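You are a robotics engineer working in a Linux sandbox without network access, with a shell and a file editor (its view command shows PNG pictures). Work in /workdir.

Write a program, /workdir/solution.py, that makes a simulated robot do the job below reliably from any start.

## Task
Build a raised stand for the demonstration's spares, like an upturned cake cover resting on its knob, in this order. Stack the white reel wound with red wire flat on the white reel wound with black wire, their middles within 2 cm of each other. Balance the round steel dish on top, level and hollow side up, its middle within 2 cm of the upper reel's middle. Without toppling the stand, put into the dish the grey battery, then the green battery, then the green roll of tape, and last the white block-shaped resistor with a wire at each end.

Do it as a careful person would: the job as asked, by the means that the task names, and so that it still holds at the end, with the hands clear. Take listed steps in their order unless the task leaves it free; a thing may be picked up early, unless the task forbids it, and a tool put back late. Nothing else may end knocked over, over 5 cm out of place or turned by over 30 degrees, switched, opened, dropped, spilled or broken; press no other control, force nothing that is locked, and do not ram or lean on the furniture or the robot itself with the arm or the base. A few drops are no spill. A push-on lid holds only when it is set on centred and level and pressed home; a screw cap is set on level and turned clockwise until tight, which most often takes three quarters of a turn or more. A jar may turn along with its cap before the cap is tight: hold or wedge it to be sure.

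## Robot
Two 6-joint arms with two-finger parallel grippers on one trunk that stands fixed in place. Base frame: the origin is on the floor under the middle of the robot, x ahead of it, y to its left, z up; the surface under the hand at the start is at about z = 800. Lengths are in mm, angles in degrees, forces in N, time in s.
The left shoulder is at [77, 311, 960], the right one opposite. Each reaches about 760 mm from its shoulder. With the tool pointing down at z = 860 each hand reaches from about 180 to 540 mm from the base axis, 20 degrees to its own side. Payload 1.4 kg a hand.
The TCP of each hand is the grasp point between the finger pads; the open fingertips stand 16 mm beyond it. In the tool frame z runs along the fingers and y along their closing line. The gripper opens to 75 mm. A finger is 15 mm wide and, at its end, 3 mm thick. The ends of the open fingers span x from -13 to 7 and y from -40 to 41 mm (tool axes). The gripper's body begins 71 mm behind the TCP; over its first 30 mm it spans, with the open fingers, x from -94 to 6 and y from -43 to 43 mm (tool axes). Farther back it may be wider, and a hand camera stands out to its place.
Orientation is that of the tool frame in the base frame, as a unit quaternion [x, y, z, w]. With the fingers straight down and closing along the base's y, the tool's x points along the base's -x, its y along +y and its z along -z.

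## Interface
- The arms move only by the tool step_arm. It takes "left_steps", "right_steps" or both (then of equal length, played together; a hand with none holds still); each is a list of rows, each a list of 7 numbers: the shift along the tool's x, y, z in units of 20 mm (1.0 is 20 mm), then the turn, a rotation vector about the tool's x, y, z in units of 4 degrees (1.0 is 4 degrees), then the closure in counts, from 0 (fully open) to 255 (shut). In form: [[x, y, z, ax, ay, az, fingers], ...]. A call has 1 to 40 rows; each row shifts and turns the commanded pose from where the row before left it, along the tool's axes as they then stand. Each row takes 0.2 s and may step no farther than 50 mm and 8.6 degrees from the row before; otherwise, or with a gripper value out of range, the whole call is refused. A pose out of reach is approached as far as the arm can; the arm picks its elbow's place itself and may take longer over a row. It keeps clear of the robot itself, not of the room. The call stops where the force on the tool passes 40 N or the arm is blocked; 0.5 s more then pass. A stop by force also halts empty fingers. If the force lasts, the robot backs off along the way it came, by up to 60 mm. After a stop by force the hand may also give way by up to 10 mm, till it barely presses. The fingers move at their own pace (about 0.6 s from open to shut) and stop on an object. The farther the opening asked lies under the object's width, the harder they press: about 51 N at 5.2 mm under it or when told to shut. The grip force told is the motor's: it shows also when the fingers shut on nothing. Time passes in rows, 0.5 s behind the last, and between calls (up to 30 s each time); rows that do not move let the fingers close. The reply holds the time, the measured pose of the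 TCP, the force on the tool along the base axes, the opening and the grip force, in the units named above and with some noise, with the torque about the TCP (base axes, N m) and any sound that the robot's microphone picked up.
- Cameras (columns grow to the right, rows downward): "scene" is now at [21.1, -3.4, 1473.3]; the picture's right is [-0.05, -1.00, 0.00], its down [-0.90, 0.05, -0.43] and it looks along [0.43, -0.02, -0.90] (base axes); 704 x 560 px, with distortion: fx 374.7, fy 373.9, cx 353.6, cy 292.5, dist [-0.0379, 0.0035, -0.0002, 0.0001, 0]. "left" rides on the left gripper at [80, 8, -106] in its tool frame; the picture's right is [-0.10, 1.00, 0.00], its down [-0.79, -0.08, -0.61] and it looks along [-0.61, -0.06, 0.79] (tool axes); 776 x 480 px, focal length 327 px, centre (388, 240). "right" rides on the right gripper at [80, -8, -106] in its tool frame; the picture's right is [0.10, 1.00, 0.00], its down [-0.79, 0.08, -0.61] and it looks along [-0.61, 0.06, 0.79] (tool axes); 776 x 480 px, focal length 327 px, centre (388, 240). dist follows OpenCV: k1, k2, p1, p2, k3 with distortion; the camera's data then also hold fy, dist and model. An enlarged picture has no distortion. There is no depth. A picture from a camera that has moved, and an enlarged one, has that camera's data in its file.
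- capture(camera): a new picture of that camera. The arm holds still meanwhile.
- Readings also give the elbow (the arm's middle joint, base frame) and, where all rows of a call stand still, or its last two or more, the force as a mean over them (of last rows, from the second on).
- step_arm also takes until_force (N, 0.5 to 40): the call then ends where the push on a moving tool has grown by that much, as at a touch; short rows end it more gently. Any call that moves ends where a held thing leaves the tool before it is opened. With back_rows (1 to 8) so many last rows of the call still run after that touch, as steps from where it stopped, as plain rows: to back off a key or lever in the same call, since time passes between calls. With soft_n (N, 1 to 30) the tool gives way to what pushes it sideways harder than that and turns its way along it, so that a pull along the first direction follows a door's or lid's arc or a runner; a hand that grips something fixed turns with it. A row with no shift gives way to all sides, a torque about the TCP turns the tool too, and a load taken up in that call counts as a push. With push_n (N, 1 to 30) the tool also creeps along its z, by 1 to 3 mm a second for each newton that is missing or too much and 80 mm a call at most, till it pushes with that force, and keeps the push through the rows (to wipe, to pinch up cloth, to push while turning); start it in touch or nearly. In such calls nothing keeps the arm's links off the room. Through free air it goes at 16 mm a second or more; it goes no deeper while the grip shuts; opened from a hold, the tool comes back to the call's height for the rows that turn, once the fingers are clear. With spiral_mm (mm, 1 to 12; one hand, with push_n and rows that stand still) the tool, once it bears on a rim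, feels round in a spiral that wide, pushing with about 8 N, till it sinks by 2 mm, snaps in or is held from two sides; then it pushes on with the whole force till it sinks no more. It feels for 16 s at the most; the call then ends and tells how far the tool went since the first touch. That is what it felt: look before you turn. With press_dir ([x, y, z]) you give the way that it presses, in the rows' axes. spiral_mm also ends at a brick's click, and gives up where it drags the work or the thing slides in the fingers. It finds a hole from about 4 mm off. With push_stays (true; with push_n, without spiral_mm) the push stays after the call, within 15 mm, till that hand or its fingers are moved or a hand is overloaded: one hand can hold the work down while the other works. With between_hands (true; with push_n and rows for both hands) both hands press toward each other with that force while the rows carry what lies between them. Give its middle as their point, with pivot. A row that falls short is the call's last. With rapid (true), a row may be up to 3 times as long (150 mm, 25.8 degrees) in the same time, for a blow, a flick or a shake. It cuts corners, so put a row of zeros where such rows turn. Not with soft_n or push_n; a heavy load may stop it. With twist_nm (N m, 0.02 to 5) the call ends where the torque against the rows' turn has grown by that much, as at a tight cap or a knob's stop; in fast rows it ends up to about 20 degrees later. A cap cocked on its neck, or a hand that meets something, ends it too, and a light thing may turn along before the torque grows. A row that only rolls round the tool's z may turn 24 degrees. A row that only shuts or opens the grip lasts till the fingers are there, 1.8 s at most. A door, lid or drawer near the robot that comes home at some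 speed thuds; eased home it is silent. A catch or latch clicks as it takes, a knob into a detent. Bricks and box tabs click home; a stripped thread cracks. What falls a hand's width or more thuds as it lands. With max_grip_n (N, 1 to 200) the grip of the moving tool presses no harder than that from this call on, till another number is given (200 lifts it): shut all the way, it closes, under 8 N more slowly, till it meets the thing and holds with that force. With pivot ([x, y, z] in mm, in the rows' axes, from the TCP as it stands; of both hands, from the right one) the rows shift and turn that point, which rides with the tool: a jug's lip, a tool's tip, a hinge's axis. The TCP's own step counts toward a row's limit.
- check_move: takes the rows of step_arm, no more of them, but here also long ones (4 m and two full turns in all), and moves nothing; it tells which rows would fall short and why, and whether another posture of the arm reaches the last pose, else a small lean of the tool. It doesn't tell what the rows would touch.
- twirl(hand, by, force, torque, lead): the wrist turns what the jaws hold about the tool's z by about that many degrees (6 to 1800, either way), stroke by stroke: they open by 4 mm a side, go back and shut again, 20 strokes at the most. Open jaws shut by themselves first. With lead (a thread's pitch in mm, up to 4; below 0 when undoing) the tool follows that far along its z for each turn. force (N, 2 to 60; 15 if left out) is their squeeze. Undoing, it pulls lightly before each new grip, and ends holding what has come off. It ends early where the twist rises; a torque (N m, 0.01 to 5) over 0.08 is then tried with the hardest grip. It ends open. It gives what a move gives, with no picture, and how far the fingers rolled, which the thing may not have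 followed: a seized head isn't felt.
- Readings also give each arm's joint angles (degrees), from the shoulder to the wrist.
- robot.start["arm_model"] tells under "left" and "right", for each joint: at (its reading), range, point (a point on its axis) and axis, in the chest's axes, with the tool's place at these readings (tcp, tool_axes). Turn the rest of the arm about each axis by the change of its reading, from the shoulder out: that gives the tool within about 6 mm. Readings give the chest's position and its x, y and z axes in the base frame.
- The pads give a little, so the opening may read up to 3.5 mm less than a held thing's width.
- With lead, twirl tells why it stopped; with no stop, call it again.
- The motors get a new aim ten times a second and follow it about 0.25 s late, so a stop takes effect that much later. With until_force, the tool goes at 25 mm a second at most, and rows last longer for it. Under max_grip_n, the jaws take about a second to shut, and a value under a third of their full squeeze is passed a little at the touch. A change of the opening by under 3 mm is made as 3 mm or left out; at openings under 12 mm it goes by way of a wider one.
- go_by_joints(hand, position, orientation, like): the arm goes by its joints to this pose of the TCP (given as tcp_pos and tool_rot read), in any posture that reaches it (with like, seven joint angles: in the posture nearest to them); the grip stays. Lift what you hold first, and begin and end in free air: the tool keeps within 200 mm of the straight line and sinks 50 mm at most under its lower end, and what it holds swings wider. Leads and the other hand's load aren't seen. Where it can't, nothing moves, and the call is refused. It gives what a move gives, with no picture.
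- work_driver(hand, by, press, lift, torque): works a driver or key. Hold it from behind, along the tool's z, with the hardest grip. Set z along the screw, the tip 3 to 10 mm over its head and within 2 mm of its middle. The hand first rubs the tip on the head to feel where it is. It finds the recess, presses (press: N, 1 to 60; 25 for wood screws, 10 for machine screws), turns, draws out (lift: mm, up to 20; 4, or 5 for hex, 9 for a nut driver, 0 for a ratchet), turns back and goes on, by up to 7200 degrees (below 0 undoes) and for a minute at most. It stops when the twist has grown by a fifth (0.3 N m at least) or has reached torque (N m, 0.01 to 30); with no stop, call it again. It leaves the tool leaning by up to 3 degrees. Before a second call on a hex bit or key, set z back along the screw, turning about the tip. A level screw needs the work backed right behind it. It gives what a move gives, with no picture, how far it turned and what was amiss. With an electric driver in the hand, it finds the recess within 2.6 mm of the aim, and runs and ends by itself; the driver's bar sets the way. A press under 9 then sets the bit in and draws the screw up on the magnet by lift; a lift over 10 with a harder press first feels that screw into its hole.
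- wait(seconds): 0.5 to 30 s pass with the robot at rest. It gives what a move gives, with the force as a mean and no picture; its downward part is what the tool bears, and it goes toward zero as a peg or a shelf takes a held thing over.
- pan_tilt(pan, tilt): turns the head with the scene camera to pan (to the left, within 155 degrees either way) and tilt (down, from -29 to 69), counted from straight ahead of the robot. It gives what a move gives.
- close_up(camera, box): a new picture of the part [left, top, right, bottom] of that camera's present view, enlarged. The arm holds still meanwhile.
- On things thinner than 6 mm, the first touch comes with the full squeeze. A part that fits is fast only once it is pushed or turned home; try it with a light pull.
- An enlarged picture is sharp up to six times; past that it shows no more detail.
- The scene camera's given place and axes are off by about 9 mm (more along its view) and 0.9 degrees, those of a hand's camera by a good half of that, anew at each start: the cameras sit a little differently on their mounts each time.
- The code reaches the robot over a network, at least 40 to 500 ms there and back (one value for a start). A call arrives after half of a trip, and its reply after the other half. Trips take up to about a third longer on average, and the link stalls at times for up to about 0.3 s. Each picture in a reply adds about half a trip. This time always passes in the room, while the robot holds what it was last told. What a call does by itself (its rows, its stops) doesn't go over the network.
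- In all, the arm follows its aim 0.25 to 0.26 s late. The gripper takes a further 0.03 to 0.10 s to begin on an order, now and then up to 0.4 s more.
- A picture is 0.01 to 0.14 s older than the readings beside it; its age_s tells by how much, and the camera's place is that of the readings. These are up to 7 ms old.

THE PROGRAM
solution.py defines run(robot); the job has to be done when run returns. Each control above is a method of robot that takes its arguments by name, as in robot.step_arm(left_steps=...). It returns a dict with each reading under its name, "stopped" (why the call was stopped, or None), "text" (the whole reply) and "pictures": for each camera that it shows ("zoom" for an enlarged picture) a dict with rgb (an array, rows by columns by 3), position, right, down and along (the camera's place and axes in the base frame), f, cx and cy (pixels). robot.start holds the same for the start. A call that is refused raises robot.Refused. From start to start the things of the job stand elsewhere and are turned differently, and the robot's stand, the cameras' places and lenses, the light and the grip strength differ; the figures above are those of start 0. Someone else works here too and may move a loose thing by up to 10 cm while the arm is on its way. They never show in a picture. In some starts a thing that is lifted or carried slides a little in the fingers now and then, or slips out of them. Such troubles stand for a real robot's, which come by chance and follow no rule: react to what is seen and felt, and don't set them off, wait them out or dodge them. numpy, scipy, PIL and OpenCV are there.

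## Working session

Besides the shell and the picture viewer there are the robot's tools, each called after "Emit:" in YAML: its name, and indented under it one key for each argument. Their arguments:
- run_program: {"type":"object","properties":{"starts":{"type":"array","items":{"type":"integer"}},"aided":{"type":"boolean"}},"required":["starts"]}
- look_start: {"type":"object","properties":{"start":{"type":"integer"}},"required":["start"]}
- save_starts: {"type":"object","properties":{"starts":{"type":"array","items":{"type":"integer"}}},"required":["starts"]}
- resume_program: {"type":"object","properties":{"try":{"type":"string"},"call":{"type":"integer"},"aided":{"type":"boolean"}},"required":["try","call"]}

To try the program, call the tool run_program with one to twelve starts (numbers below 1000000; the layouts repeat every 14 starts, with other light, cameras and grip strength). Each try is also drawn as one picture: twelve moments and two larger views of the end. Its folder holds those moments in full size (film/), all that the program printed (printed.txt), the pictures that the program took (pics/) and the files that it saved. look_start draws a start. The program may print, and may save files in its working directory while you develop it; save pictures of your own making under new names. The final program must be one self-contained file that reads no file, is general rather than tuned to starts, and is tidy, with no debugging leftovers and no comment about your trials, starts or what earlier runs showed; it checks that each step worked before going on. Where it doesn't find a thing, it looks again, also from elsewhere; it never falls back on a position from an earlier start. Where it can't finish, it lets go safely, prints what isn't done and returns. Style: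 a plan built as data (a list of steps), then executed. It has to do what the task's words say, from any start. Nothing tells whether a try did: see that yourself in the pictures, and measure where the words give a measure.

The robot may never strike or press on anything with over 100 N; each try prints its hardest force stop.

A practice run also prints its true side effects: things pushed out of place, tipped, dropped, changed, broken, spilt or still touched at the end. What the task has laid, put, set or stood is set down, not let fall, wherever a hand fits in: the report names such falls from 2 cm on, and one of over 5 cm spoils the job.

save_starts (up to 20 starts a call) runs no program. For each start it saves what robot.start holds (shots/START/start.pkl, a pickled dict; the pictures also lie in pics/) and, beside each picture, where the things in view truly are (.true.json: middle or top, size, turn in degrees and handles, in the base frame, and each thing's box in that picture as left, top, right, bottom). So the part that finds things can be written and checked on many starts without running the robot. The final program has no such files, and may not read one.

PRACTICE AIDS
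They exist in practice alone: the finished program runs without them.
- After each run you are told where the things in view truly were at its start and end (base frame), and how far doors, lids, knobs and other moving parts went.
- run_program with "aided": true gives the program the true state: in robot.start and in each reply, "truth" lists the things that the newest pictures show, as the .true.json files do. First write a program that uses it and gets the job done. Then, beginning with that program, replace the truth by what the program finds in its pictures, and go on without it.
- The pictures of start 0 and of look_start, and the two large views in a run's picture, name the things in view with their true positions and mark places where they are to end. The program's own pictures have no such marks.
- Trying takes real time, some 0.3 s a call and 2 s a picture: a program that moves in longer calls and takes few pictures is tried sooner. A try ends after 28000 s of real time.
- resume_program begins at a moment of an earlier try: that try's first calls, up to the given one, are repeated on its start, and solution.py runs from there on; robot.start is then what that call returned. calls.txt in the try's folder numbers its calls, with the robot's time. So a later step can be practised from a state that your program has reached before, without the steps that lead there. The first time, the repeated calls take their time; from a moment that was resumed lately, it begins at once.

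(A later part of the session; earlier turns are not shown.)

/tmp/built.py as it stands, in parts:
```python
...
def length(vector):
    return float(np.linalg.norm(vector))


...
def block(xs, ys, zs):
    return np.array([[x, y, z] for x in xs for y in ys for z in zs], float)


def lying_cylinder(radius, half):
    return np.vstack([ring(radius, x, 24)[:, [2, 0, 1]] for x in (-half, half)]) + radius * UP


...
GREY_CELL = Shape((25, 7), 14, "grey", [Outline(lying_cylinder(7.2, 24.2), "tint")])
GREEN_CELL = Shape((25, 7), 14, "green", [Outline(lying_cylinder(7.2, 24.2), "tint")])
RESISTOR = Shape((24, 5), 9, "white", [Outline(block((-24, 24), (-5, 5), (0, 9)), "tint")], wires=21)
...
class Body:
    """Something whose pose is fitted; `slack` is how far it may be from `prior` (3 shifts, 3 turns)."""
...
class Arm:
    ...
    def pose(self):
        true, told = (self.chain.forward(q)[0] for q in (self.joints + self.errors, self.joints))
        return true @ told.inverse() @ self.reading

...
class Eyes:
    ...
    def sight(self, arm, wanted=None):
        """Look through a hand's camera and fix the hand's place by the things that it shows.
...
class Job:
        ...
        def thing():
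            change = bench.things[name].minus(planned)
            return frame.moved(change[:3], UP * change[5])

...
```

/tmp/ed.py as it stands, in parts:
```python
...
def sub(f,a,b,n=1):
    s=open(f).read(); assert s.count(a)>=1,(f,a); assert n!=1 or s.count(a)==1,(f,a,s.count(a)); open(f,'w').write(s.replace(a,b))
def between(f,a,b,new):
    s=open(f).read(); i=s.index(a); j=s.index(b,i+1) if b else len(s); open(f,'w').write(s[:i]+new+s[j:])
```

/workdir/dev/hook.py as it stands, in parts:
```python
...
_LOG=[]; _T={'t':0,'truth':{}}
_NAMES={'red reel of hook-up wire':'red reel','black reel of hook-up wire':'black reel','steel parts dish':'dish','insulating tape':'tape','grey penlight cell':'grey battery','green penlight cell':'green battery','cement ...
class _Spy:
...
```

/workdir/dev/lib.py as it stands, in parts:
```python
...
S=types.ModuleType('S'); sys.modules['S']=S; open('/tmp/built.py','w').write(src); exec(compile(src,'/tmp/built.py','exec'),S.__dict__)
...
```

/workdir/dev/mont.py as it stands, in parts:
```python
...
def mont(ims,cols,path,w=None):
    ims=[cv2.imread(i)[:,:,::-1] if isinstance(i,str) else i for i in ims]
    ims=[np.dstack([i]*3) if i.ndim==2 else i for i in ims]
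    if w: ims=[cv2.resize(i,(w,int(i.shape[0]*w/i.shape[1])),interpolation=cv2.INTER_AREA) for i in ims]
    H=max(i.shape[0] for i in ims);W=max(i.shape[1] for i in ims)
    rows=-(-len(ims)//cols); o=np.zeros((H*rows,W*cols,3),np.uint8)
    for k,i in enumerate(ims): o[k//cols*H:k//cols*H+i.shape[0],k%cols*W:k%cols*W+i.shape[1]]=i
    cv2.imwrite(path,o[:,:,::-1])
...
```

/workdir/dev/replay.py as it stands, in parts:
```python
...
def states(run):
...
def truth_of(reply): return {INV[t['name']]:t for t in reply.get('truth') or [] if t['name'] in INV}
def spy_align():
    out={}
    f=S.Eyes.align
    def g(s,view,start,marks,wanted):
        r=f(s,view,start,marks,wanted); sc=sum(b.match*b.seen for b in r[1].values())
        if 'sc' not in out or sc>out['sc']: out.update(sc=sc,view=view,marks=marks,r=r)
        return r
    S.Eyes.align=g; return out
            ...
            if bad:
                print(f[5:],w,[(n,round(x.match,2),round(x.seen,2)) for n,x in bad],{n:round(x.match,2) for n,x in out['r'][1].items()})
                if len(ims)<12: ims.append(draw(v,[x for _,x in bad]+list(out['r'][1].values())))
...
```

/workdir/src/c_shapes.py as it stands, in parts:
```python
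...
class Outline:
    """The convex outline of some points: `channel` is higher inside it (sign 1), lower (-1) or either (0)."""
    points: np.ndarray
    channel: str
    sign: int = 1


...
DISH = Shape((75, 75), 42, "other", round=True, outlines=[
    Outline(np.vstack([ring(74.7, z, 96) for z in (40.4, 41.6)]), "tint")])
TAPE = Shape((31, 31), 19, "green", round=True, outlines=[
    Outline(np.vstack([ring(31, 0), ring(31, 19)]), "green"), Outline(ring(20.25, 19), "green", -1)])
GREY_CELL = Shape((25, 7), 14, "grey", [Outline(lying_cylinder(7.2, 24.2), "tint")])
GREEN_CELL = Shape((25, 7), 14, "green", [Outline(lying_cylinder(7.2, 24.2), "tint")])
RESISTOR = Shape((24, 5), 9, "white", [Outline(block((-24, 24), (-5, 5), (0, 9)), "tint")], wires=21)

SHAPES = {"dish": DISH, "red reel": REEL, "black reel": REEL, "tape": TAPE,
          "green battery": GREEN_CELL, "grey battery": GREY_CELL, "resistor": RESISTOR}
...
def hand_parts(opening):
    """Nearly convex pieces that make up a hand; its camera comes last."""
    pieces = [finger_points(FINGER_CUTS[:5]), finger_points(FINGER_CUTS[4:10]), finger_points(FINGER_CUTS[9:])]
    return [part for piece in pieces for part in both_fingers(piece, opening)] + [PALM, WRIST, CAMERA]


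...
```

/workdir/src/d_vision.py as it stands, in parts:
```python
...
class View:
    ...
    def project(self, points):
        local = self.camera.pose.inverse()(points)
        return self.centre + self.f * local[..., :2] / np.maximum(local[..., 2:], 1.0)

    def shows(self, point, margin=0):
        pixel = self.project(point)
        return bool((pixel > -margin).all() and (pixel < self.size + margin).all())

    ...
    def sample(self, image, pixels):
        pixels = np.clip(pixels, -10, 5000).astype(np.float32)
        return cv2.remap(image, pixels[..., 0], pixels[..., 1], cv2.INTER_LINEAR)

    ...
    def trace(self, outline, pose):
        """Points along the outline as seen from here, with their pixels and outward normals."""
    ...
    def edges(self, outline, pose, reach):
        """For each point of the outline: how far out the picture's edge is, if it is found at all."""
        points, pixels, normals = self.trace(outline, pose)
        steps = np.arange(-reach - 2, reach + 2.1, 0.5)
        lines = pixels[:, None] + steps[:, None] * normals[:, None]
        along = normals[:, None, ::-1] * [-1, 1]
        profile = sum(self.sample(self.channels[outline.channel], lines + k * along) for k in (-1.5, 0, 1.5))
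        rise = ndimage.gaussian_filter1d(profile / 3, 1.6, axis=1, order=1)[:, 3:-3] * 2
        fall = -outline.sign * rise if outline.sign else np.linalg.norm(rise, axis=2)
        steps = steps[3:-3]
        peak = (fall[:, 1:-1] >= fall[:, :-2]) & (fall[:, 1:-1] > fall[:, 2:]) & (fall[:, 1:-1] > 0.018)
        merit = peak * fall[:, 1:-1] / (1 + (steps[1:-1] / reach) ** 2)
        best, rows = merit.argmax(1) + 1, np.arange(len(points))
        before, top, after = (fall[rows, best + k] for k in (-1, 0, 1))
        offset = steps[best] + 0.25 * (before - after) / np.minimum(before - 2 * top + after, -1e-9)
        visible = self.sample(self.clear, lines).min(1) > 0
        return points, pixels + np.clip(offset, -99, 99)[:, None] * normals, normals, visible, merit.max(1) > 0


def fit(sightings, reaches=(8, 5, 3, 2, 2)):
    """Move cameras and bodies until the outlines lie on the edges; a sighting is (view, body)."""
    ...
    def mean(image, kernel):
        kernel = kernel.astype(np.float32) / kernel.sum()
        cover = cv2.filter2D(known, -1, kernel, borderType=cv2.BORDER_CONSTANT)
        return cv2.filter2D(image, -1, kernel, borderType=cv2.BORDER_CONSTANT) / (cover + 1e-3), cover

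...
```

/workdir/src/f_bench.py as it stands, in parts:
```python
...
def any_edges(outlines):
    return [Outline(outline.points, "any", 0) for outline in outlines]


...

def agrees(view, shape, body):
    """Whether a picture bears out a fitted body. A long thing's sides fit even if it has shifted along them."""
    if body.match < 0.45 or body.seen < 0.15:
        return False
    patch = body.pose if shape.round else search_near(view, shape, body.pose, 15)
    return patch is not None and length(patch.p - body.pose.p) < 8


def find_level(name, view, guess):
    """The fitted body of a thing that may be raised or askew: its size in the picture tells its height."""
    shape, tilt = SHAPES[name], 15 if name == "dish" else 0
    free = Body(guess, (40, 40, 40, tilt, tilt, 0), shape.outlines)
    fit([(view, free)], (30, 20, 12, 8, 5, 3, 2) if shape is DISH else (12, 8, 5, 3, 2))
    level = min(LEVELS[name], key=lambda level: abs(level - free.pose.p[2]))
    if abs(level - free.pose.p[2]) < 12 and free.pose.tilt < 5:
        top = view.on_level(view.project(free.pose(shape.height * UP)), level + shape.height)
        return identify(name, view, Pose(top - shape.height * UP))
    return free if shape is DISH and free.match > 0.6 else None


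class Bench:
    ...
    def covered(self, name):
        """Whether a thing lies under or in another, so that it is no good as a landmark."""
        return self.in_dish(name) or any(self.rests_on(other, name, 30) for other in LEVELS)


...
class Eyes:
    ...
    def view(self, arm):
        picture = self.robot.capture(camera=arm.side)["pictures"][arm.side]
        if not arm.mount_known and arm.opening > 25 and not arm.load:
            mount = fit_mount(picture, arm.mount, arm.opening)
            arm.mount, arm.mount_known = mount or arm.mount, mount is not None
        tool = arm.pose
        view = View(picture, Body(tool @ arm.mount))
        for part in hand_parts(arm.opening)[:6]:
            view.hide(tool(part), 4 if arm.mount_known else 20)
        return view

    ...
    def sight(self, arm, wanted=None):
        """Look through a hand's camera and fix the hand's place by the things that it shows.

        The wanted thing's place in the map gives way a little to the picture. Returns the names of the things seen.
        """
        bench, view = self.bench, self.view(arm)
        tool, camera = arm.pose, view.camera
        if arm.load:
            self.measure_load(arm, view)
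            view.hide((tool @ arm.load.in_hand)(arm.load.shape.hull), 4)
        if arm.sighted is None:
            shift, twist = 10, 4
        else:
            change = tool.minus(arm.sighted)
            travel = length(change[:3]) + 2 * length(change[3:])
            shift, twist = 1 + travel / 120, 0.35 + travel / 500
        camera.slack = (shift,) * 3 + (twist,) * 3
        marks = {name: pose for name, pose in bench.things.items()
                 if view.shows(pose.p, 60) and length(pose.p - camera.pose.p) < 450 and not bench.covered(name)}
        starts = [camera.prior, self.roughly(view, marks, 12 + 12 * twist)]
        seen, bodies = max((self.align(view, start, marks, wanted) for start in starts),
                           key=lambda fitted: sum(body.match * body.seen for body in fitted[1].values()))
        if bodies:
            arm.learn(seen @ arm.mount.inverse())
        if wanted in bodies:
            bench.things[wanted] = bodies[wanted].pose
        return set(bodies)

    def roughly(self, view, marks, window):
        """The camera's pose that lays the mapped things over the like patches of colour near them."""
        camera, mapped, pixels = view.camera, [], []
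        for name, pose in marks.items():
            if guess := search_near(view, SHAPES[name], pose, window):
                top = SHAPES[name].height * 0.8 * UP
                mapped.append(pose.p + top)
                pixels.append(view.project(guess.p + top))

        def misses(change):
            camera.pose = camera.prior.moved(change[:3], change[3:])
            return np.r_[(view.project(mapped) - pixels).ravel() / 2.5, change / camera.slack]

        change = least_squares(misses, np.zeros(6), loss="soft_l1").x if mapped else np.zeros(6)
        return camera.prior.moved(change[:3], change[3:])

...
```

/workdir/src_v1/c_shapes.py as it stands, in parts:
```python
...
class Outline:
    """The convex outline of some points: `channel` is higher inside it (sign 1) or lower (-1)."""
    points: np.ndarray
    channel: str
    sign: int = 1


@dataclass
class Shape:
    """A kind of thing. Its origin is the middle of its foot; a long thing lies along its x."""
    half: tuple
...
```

View /tmp/m1.png

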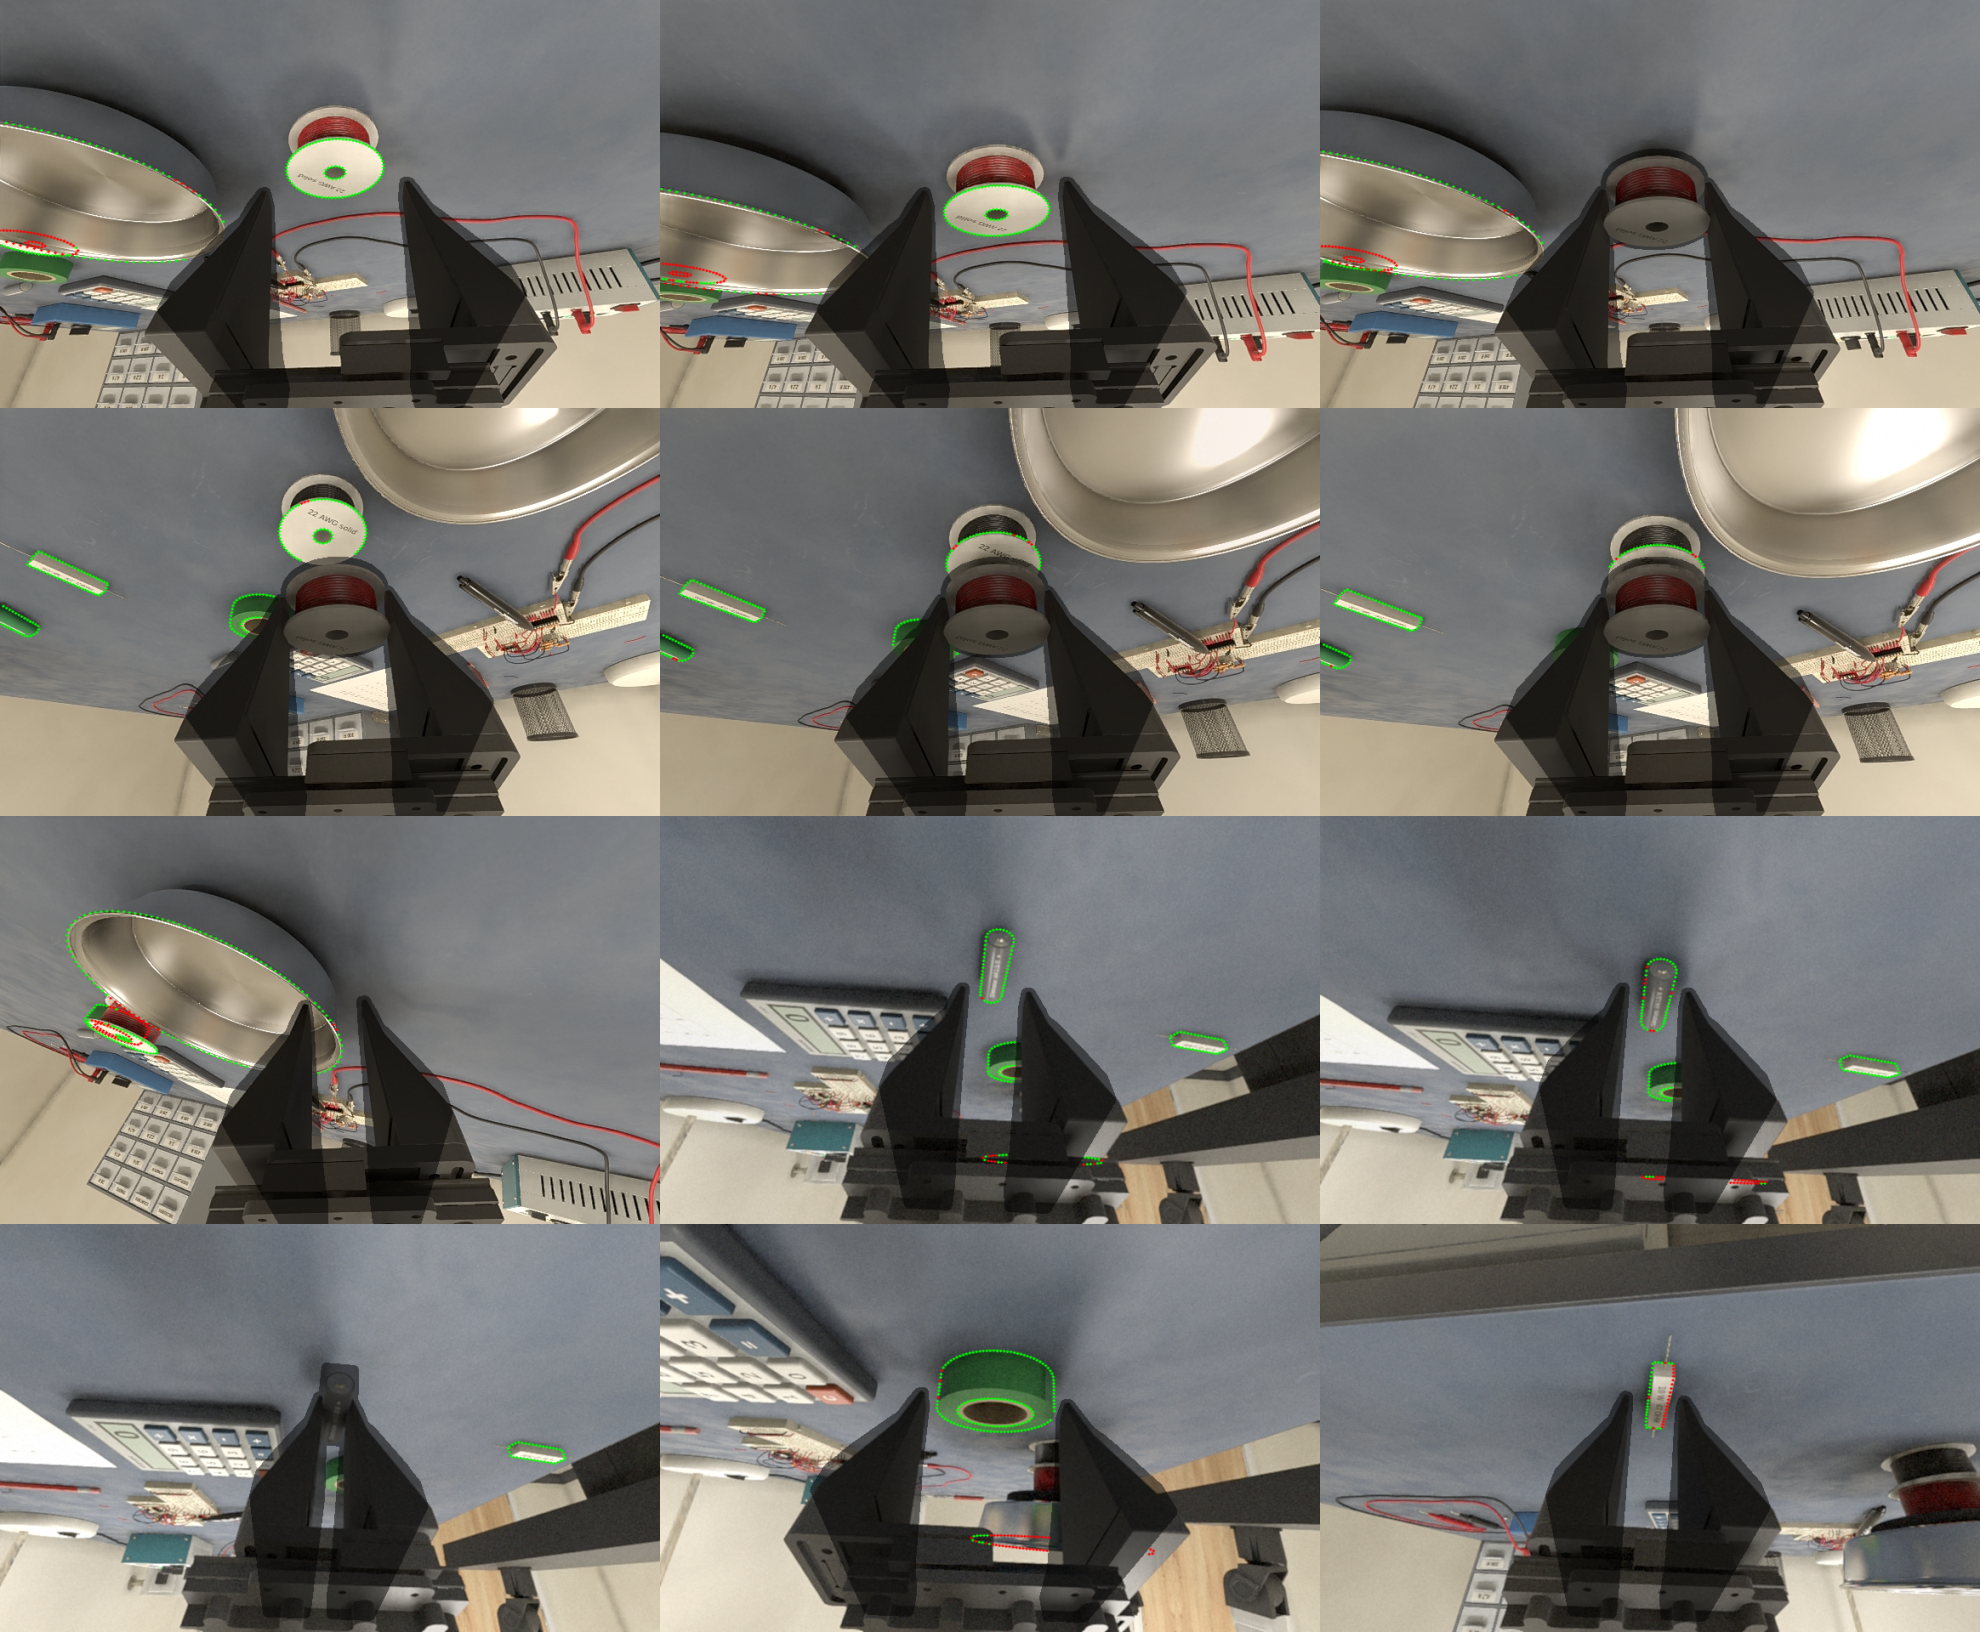

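```bash
cd /workdir && cat > /tmp/t4.py <<'E'
from replay import *
out=spy_align(); ims=[]
for run in ['runs/009_start0','runs/009_start2','runs/009_start3']:
    k=0
    for arm,b,eyes,w,reply in states(run):
        if w!='resistor' or k>=3: continue
        k+=1
        out.clear(); eyes.sight(arm,w); v=out['view']; v.camera.pose=out['r'][0]
        bd=S.Body(b.things[w],(3,3,0,0,0,5),S.RESISTOR.outlines); cam=v.camera; v.camera=S.Body(cam.pose); S.fit([(v,bd)],(8,5,3,2,2))
        x,y=v.project(bd.pose.p).astype(int); y=max(y,65)
        pts,e,n,vis,hit=v.edges(bd.outlines[0],bd.pose,3); px=v.project(pts)
        for im in (v.rgb.astype(np.uint8),np.dstack([np.clip(v.channels['tint']*400+50,0,255).astype(np.uint8)]*3)):
            c=cv2.resize(im[y-65:y+65,x-40:x+40],None,fx=4,fy=4,interpolation=cv2.INTER_CUBIC)
            for p in px: cv2.circle(c,(int((p[0]-x+40+.5)*4),int((p[1]-y+65+.5)*4)),2,(255,0,0),-1)
            ims.append(c)
        print(bd.match,((e-px)*n).sum(1)[vis&hit].mean())
mont(ims,6,'/tmp/m1.png')
E
./py /tmp/t4.py; python3 - <<'E'
import json
for t in json.load(open('/workdir/shots/1/pics/000_scene.true.json'))['things']:
    if any(k in t['name'] for k in('resistor','cell','tape','reel','dish')): print({k:t[k] for k in t if k in('name','size')})
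E
```

```text
0.5833333333333334 1.4284985423941763
0.673469387755102 1.4027604899764097
0.7142857142857143 1.2829814159628727
0.9259259259259259 0.609939062911856
0.8703703703703703 1.1729609742258746
0.6666666666666666 1.228728972445255
0.6458333333333334 0.49160583897671395
0.7692307692307693 0.7556166094110741
0.8867924528301887 0.854593339774093
{'name': 'red reel of hook-up wire', 'size': [54.0, 54.0, 24.0]}
{'name': 'black reel of hook-up wire', 'size': [54.0, 54.0, 24.0]}
{'name': 'steel parts dish', 'size': [150.0, 146.0, 42.0]}
{'name': 'grey penlight cell', 'size': [50.0, 14.0, 14.0]}
{'name': 'green penlight cell', 'size': [50.0, 14.0, 14.0]}
{'name': 'insulating tape', 'size': [62.0, 62.0, 19.0]}
{'name': 'cement power resistor', 'size': [90.0, 10.0, 9.0]}
```

View /tmp/m1.png

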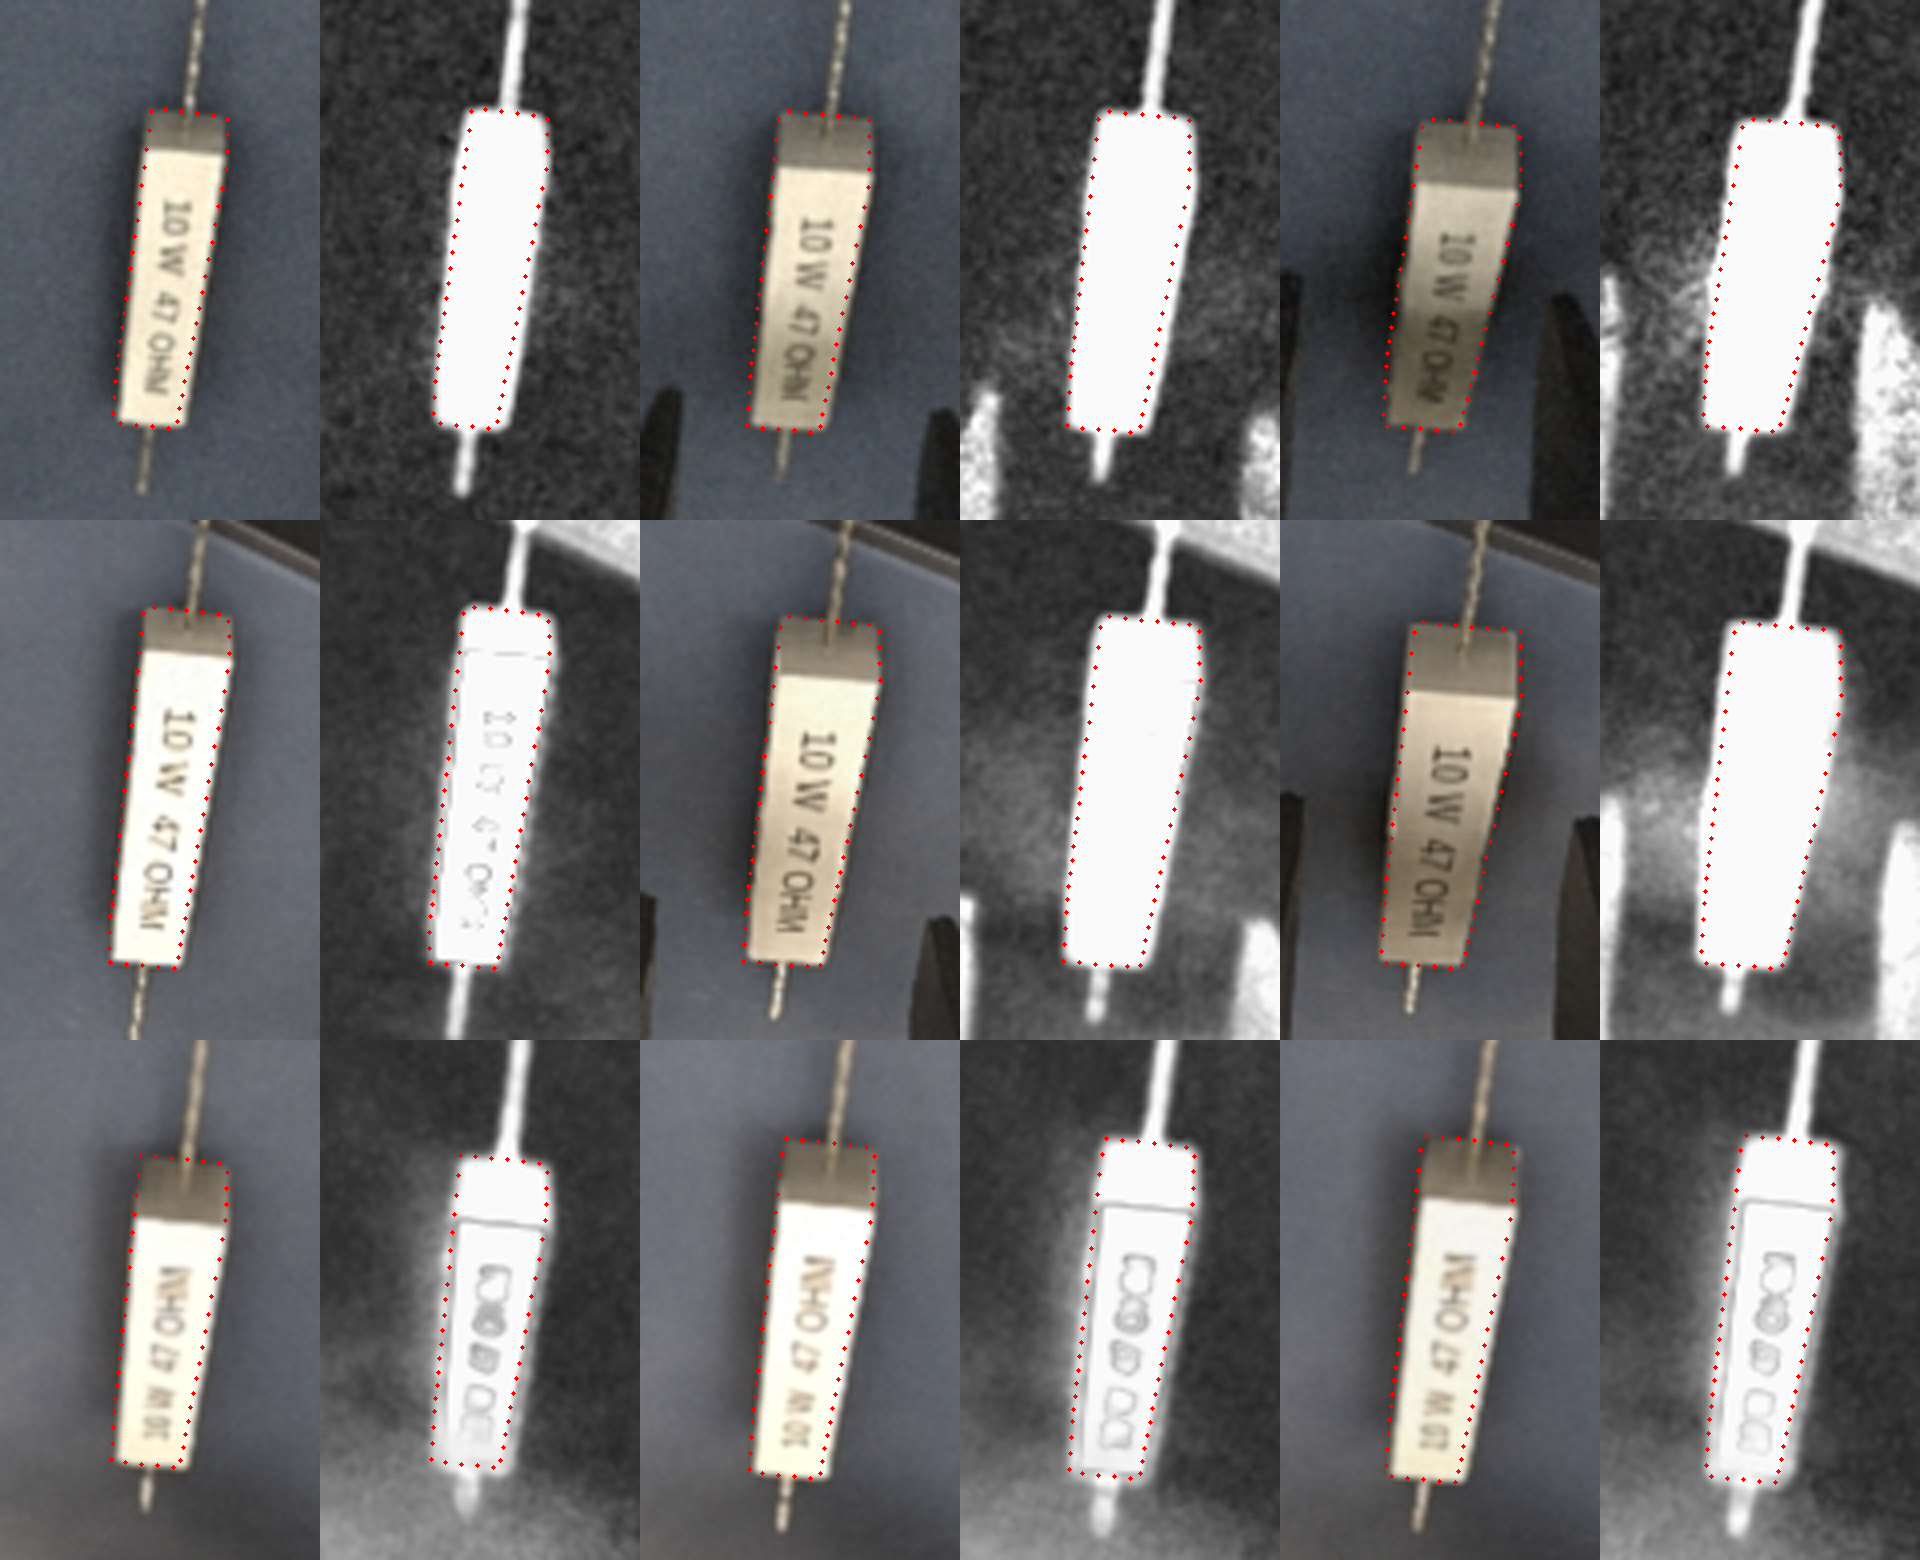

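```bash
cd /workdir && cat > /tmp/e7.py <<'E'
from ed import *
f='src/d_vision.py'
sub(f,'''        profile = sum(self.sample(self.channels[outline.channel], lines + k * along) for k in (-1.5, 0, 1.5))
''','''        channel = outline.fine if outline.fine and reach <= 3 else outline.channel
        profile = sum(self.sample(self.channels[channel], lines + k * along) for k in (-1.5, 0, 1.5))
''')
sub(f,'fall = -outline.sign * rise if outline.sign else np.linalg.norm(rise, axis=2)','fall = np.linalg.norm(rise, axis=2) if channel == "any" else -outline.sign * rise')
f='src/c_shapes.py'
sub(f,'''    """The convex outline of some points: `channel` is higher inside it (sign 1), lower (-1) or either (0)."""
    points: np.ndarray
    channel: str
    sign: int = 1
''','''    """The convex outline of some points: `channel` is higher inside it (sign 1) or lower (-1).

    The channel "any" takes every change of colour for an edge. The `fine` channel serves for the last pixels.
    """
    points: np.ndarray
    channel: str
    sign: int = 1
    fine: str = None
''')
sub(f,'lying_cylinder(7.2, 24.2), "tint")','lying_cylinder(7.2, 24.5), "tint", fine="any")',0)
sub(f,'(0, 9)), "tint")','(0, 9)), "tint", fine="any")')
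f='src/f_bench.py'
sub(f,'Outline(outline.points, "any", 0)','Outline(outline.points, "any")')
between(f,'def agrees(','def find_level(','''def agrees(view, shape, body):
    """Whether a picture bears out a fitted body. A long thing's sides fit even if it has shifted along them."""
    if body.match < 0.45 or body.seen < 0.15:
        return False
    ends = view.project(body.pose(block((-20, 20), (0,), (shape.height / 2,))))[None]
    bare = view.sample(view.clear, ends) * (1 - view.sample(cv2.blur(view.colours["other"], (5, 5)), ends))
    return shape.round or bare.max() < 0.7


''')
sub(f,'''        marks = {name: pose for name, pose in bench.things.items()
                 if view.shows(pose.p, 60) and length(pose.p - camera.pose.p) < 450 and not bench.covered(name)}
''','''        marks = self.landmarks(view, wanted)
''')
sub(f,'''    def roughly(''','''    def landmarks(self, view, wanted):
        """The mapped things that a view should show well: near, from above and with nothing in front."""
        eye, marks, in_front = view.camera.pose.p, {}, np.zeros_like(view.clear, bool)
        for name, pose in sorted(self.bench.things.items(), key=lambda thing: length(thing[1].p - eye)):
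            shape, far = SHAPES[name], length(pose.p - eye)
            if self.bench.covered(name) or not view.shows(pose.p, 150 if shape is DISH else 60):
                continue
            region = view.region(pose(shape.hull))
            steep = eye[2] - pose.p[2] - shape.height > 0.17 * far
            if name == wanted or far < 450 and steep and (region & in_front).sum() < 0.25 * region.sum():
                marks[name] = pose
            in_front |= region
        return marks

    def roughly(''')
sub(f,'''        for part in hand_parts(arm.opening)[:6]:''','''        for part in hand_parts(arm.opening)[:-2]:''')
sub('src/c_shapes.py','"""Nearly convex pieces that make up a hand; its camera comes last."""','"""Nearly convex pieces that make up a hand; the last two are out of its camera\'s sight."""')
E
./py /tmp/e7.py; sed -i 's/round(x.match,2),round(x.seen,2))/f"{x.match:.2f} {x.seen:.2f}")/; s/{n:round(x.match,2) for/{n:f"{x.match:.2f}" for/' dev/replay.py; ./py dev/replay.py runs/009_start{0,2,3}
```

```text
runs/009_start0 48 sights
009_start2/pics/161_right.png grey battery [('grey battery', '0.00 1.00')] {'green battery': '0.67'}
runs/009_start2 56 sights
runs/009_start3 57 sights
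```

View /tmp/m1.png

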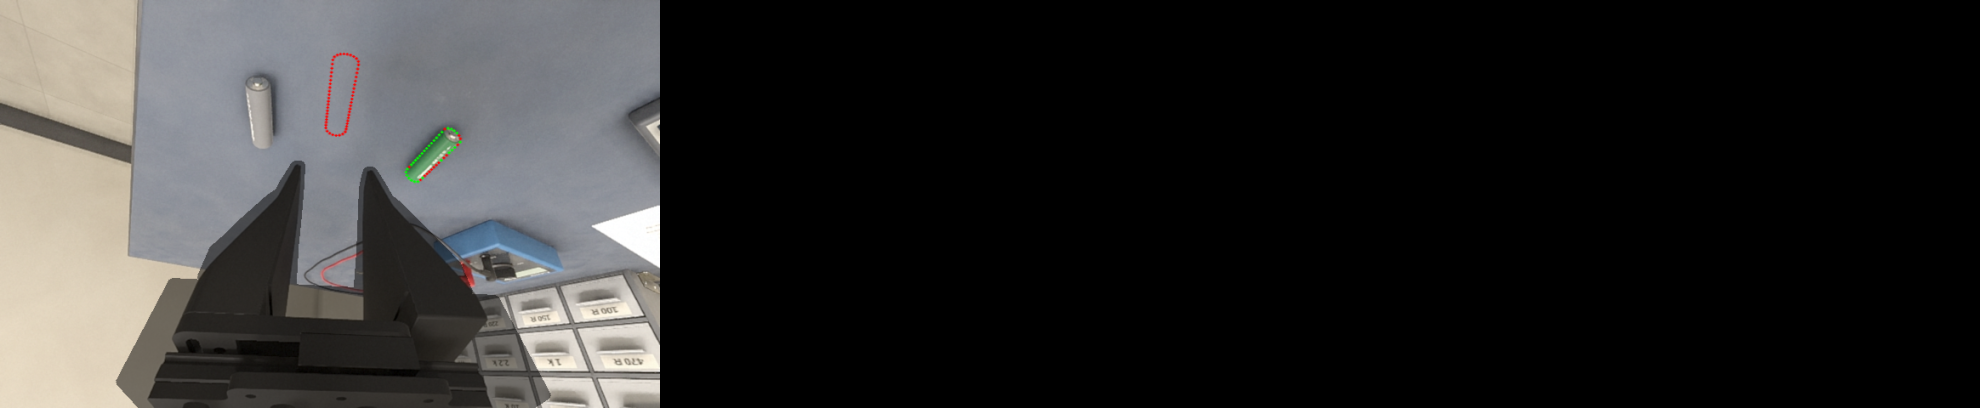

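```bash
cd /workdir && cat > dev/stats.py <<'E'
from replay import *
import collections
def stats(runs,out):
    M=collections.defaultdict(list); E=collections.defaultdict(list); Z=collections.defaultdict(list)
    for run in runs:
        for arm,b,eyes,w,reply in states(run):
            out.clear(); seen=eyes.sight(arm,w); T=truth_of(reply)
            for n,x in out['r'][1].items(): M[n].append(x.match)
            if arm.load and w in T and arm.load.name in T and w in seen:
                n=arm.load.name; mid=lambda n,p: p(S.SHAPES[n].height/2*S.UP)
                E[n+'>'+w].append(mid(n,arm.pose@arm.load.in_hand)-mid(w,b.things[w])-np.array(T[n]['centre'])+T[w]['centre'])
                if not arm.load.shape.round: Z[n].append(S.length(arm.load.in_hand.p-arm.load.as_taken.p))
    print({n:f"{np.mean(v):.2f}/{np.min(v):.2f}" for n,v in M.items()})
    for n,v in E.items(): v=np.array(v); print(f'  {n:22s}',len(v),'mean',v.mean(0),'sd',v.std(0),'z',v[:,2].min().round(1),v[:,2].max().round(1), np.array(Z.get(n.split('>')[0],[])).round(1) if '-z' in sys.argv else '')
if __name__=='__main__': stats([a for a in sys.argv[1:] if a[0]!='-'],spy_align())
E
cat > /tmp/t5.py <<'E'
from stats import *
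runs=['runs/009_start0','runs/009_start2','runs/009_start3']; out=spy_align()
if sys.argv[1]=='b':
    S.DISH.outlines[0].fine='any'; S.GREY_CELL.outlines[0].fine=None; S.GREEN_CELL.outlines[0].fine=None
stats(runs,out)
E
(./py /tmp/t5.py a -z > /tmp/a.txt & ./py /tmp/t5.py b > /tmp/b.txt; wait); cat /tmp/a.txt /tmp/b.txt
```

```text
{'dish': '0.88/0.65', 'red reel': '0.88/0.63', 'black reel': '0.92/0.82', 'tape': '0.99/0.95', 'resistor': '0.96/0.75', 'grey battery': '0.85/0.52', 'green battery': '0.86/0.59'}
  red reel>black reel    9 mean [-1.26  1.01  0.75] sd [0.62 0.5  0.51] z 0.1 1.6 []
  grey battery>dish      12 mean [-0.12  0.25 -2.57] sd [0.98 1.1  1.19] z -4.6 -0.9 [2.  1.  0.5 0.5 1.  0.5 0.5 0.5 0.5 0.5 2.  3.5]
  green battery>dish     12 mean [ 0.18  1.39 -0.57] sd [1.33 2.28 0.77] z -1.5 0.8 [0.5 0.5 0.5 0.5 4.  3.5 3.5 3.5 4.5 3.5 3.5 3.5]
  tape>dish              12 mean [ 0.13  0.06 -0.76] sd [0.46 0.42 0.3 ] z -1.3 -0.2 []
  resistor>dish          8 mean [-0.75  1.72 -3.03] sd [0.94 0.5  2.2 ] z -8.6 -1.3 [0.5 0.  0.5 7.5 1.5 2.  1.  2.5]
{'dish': '0.93/0.75', 'red reel': '0.86/0.54', 'black reel': '0.92/0.82', 'tape': '0.99/0.94', 'resistor': '0.96/0.73', 'grey battery': '0.85/0.56', 'green battery': '0.93/0.71'}
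  red reel>black reel    9 mean [-1.25  0.96  0.73] sd [0.63 0.47 0.56] z 0.0 1.6 
  grey battery>dish      12 mean [-0.25  0.08 -2.5 ] sd [0.8  1.25 1.18] z -4.9 -0.9 
  green battery>dish     12 mean [ 0.04  1.41 -0.34] sd [1.36 2.41 0.81] z -1.8 0.9 
  tape>dish              12 mean [-0.01 -0.04 -0.54] sd [0.56 0.46 0.32] z -1.0 0.0 
  resistor>dish          8 mean [-0.99  1.54 -3.02] sd [1.13 0.39 2.36] z -9.0 -1.3 
```

```bash
cd /workdir && sed -i 's/lying_cylinder(7.2, 24.5), "tint", fine="any")/lying_cylinder(7.2, 24.3), "tint")/; s/for z in (40.4, 41.6)\]), "tint")/for z in (40.4, 41.6)]), "tint", fine="any")/' src/c_shapes.py && cat > /tmp/t6.py <<'E'
from replay import *
ims=[]
for run in sys.argv[1:]:
    cnt={}
    for arm,b,eyes,w,reply in states(run):
        if not arm.load or arm.load.shape.round: continue
        n=arm.load.name; cnt[n]=cnt.get(n,0)+1
        if cnt[n] not in(1,5): continue
        v=eyes.view(arm); v.camera=S.Body(arm.mount)
        pts,px,_=v.trace(arm.load.shape.outlines[0],arm.load.as_taken)
        x,y=v.project(arm.load.as_taken.p).astype(int)
        im=np.clip(255*(v.rgb/255)**.7,0,255).astype(np.uint8)
        c=cv2.resize(im[y-70:y+60,x-35:x+35],None,fx=3,fy=3,interpolation=cv2.INTER_CUBIC)
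        for p in px: cv2.circle(c,(int((p[0]-x+35+.5)*3),int((p[1]-y+70+.5)*3)),1,(255,0,0),-1)
        t=truth_of(reply).get(n); ims.append(c); print(run,n,t and t['tilt'],arm.load.as_taken.p)
mont(ims,9,'/tmp/m1.png')
E
./py /tmp/t6.py runs/009_start{0,2,3}
```

```text
runs/009_start0 grey battery 1 [ 0.98  0.   19.9 ]
runs/009_start0 grey battery 1 [ 0.98  0.   19.9 ]
runs/009_start0 green battery 0 [ 1.22  0.   18.9 ]
runs/009_start0 green battery 1 [ 1.22  0.   18.9 ]
runs/009_start0 resistor 1 [ 1.17  0.   19.37]
runs/009_start0 resistor 1 [ 1.17  0.   19.37]
runs/009_start2 resistor 1 [ 1.35  0.   19.78]
runs/009_start2 grey battery 50 [ 1.33  0.   19.82]
runs/009_start2 grey battery 51 [ 1.33  0.   19.82]
runs/009_start2 green battery 6 [ 0.45  0.   19.02]
runs/009_start2 green battery 5 [ 0.45  0.   19.02]
runs/009_start2 resistor 1 [ 1.44  0.   19.44]
runs/009_start3 grey battery 2 [ 1.12  0.   18.87]
runs/009_start3 grey battery 0 [ 1.12  0.   18.87]
runs/009_start3 green battery 2 [ 0.01  0.   17.86]
runs/009_start3 green battery 2 [ 0.01  0.   17.86]
```

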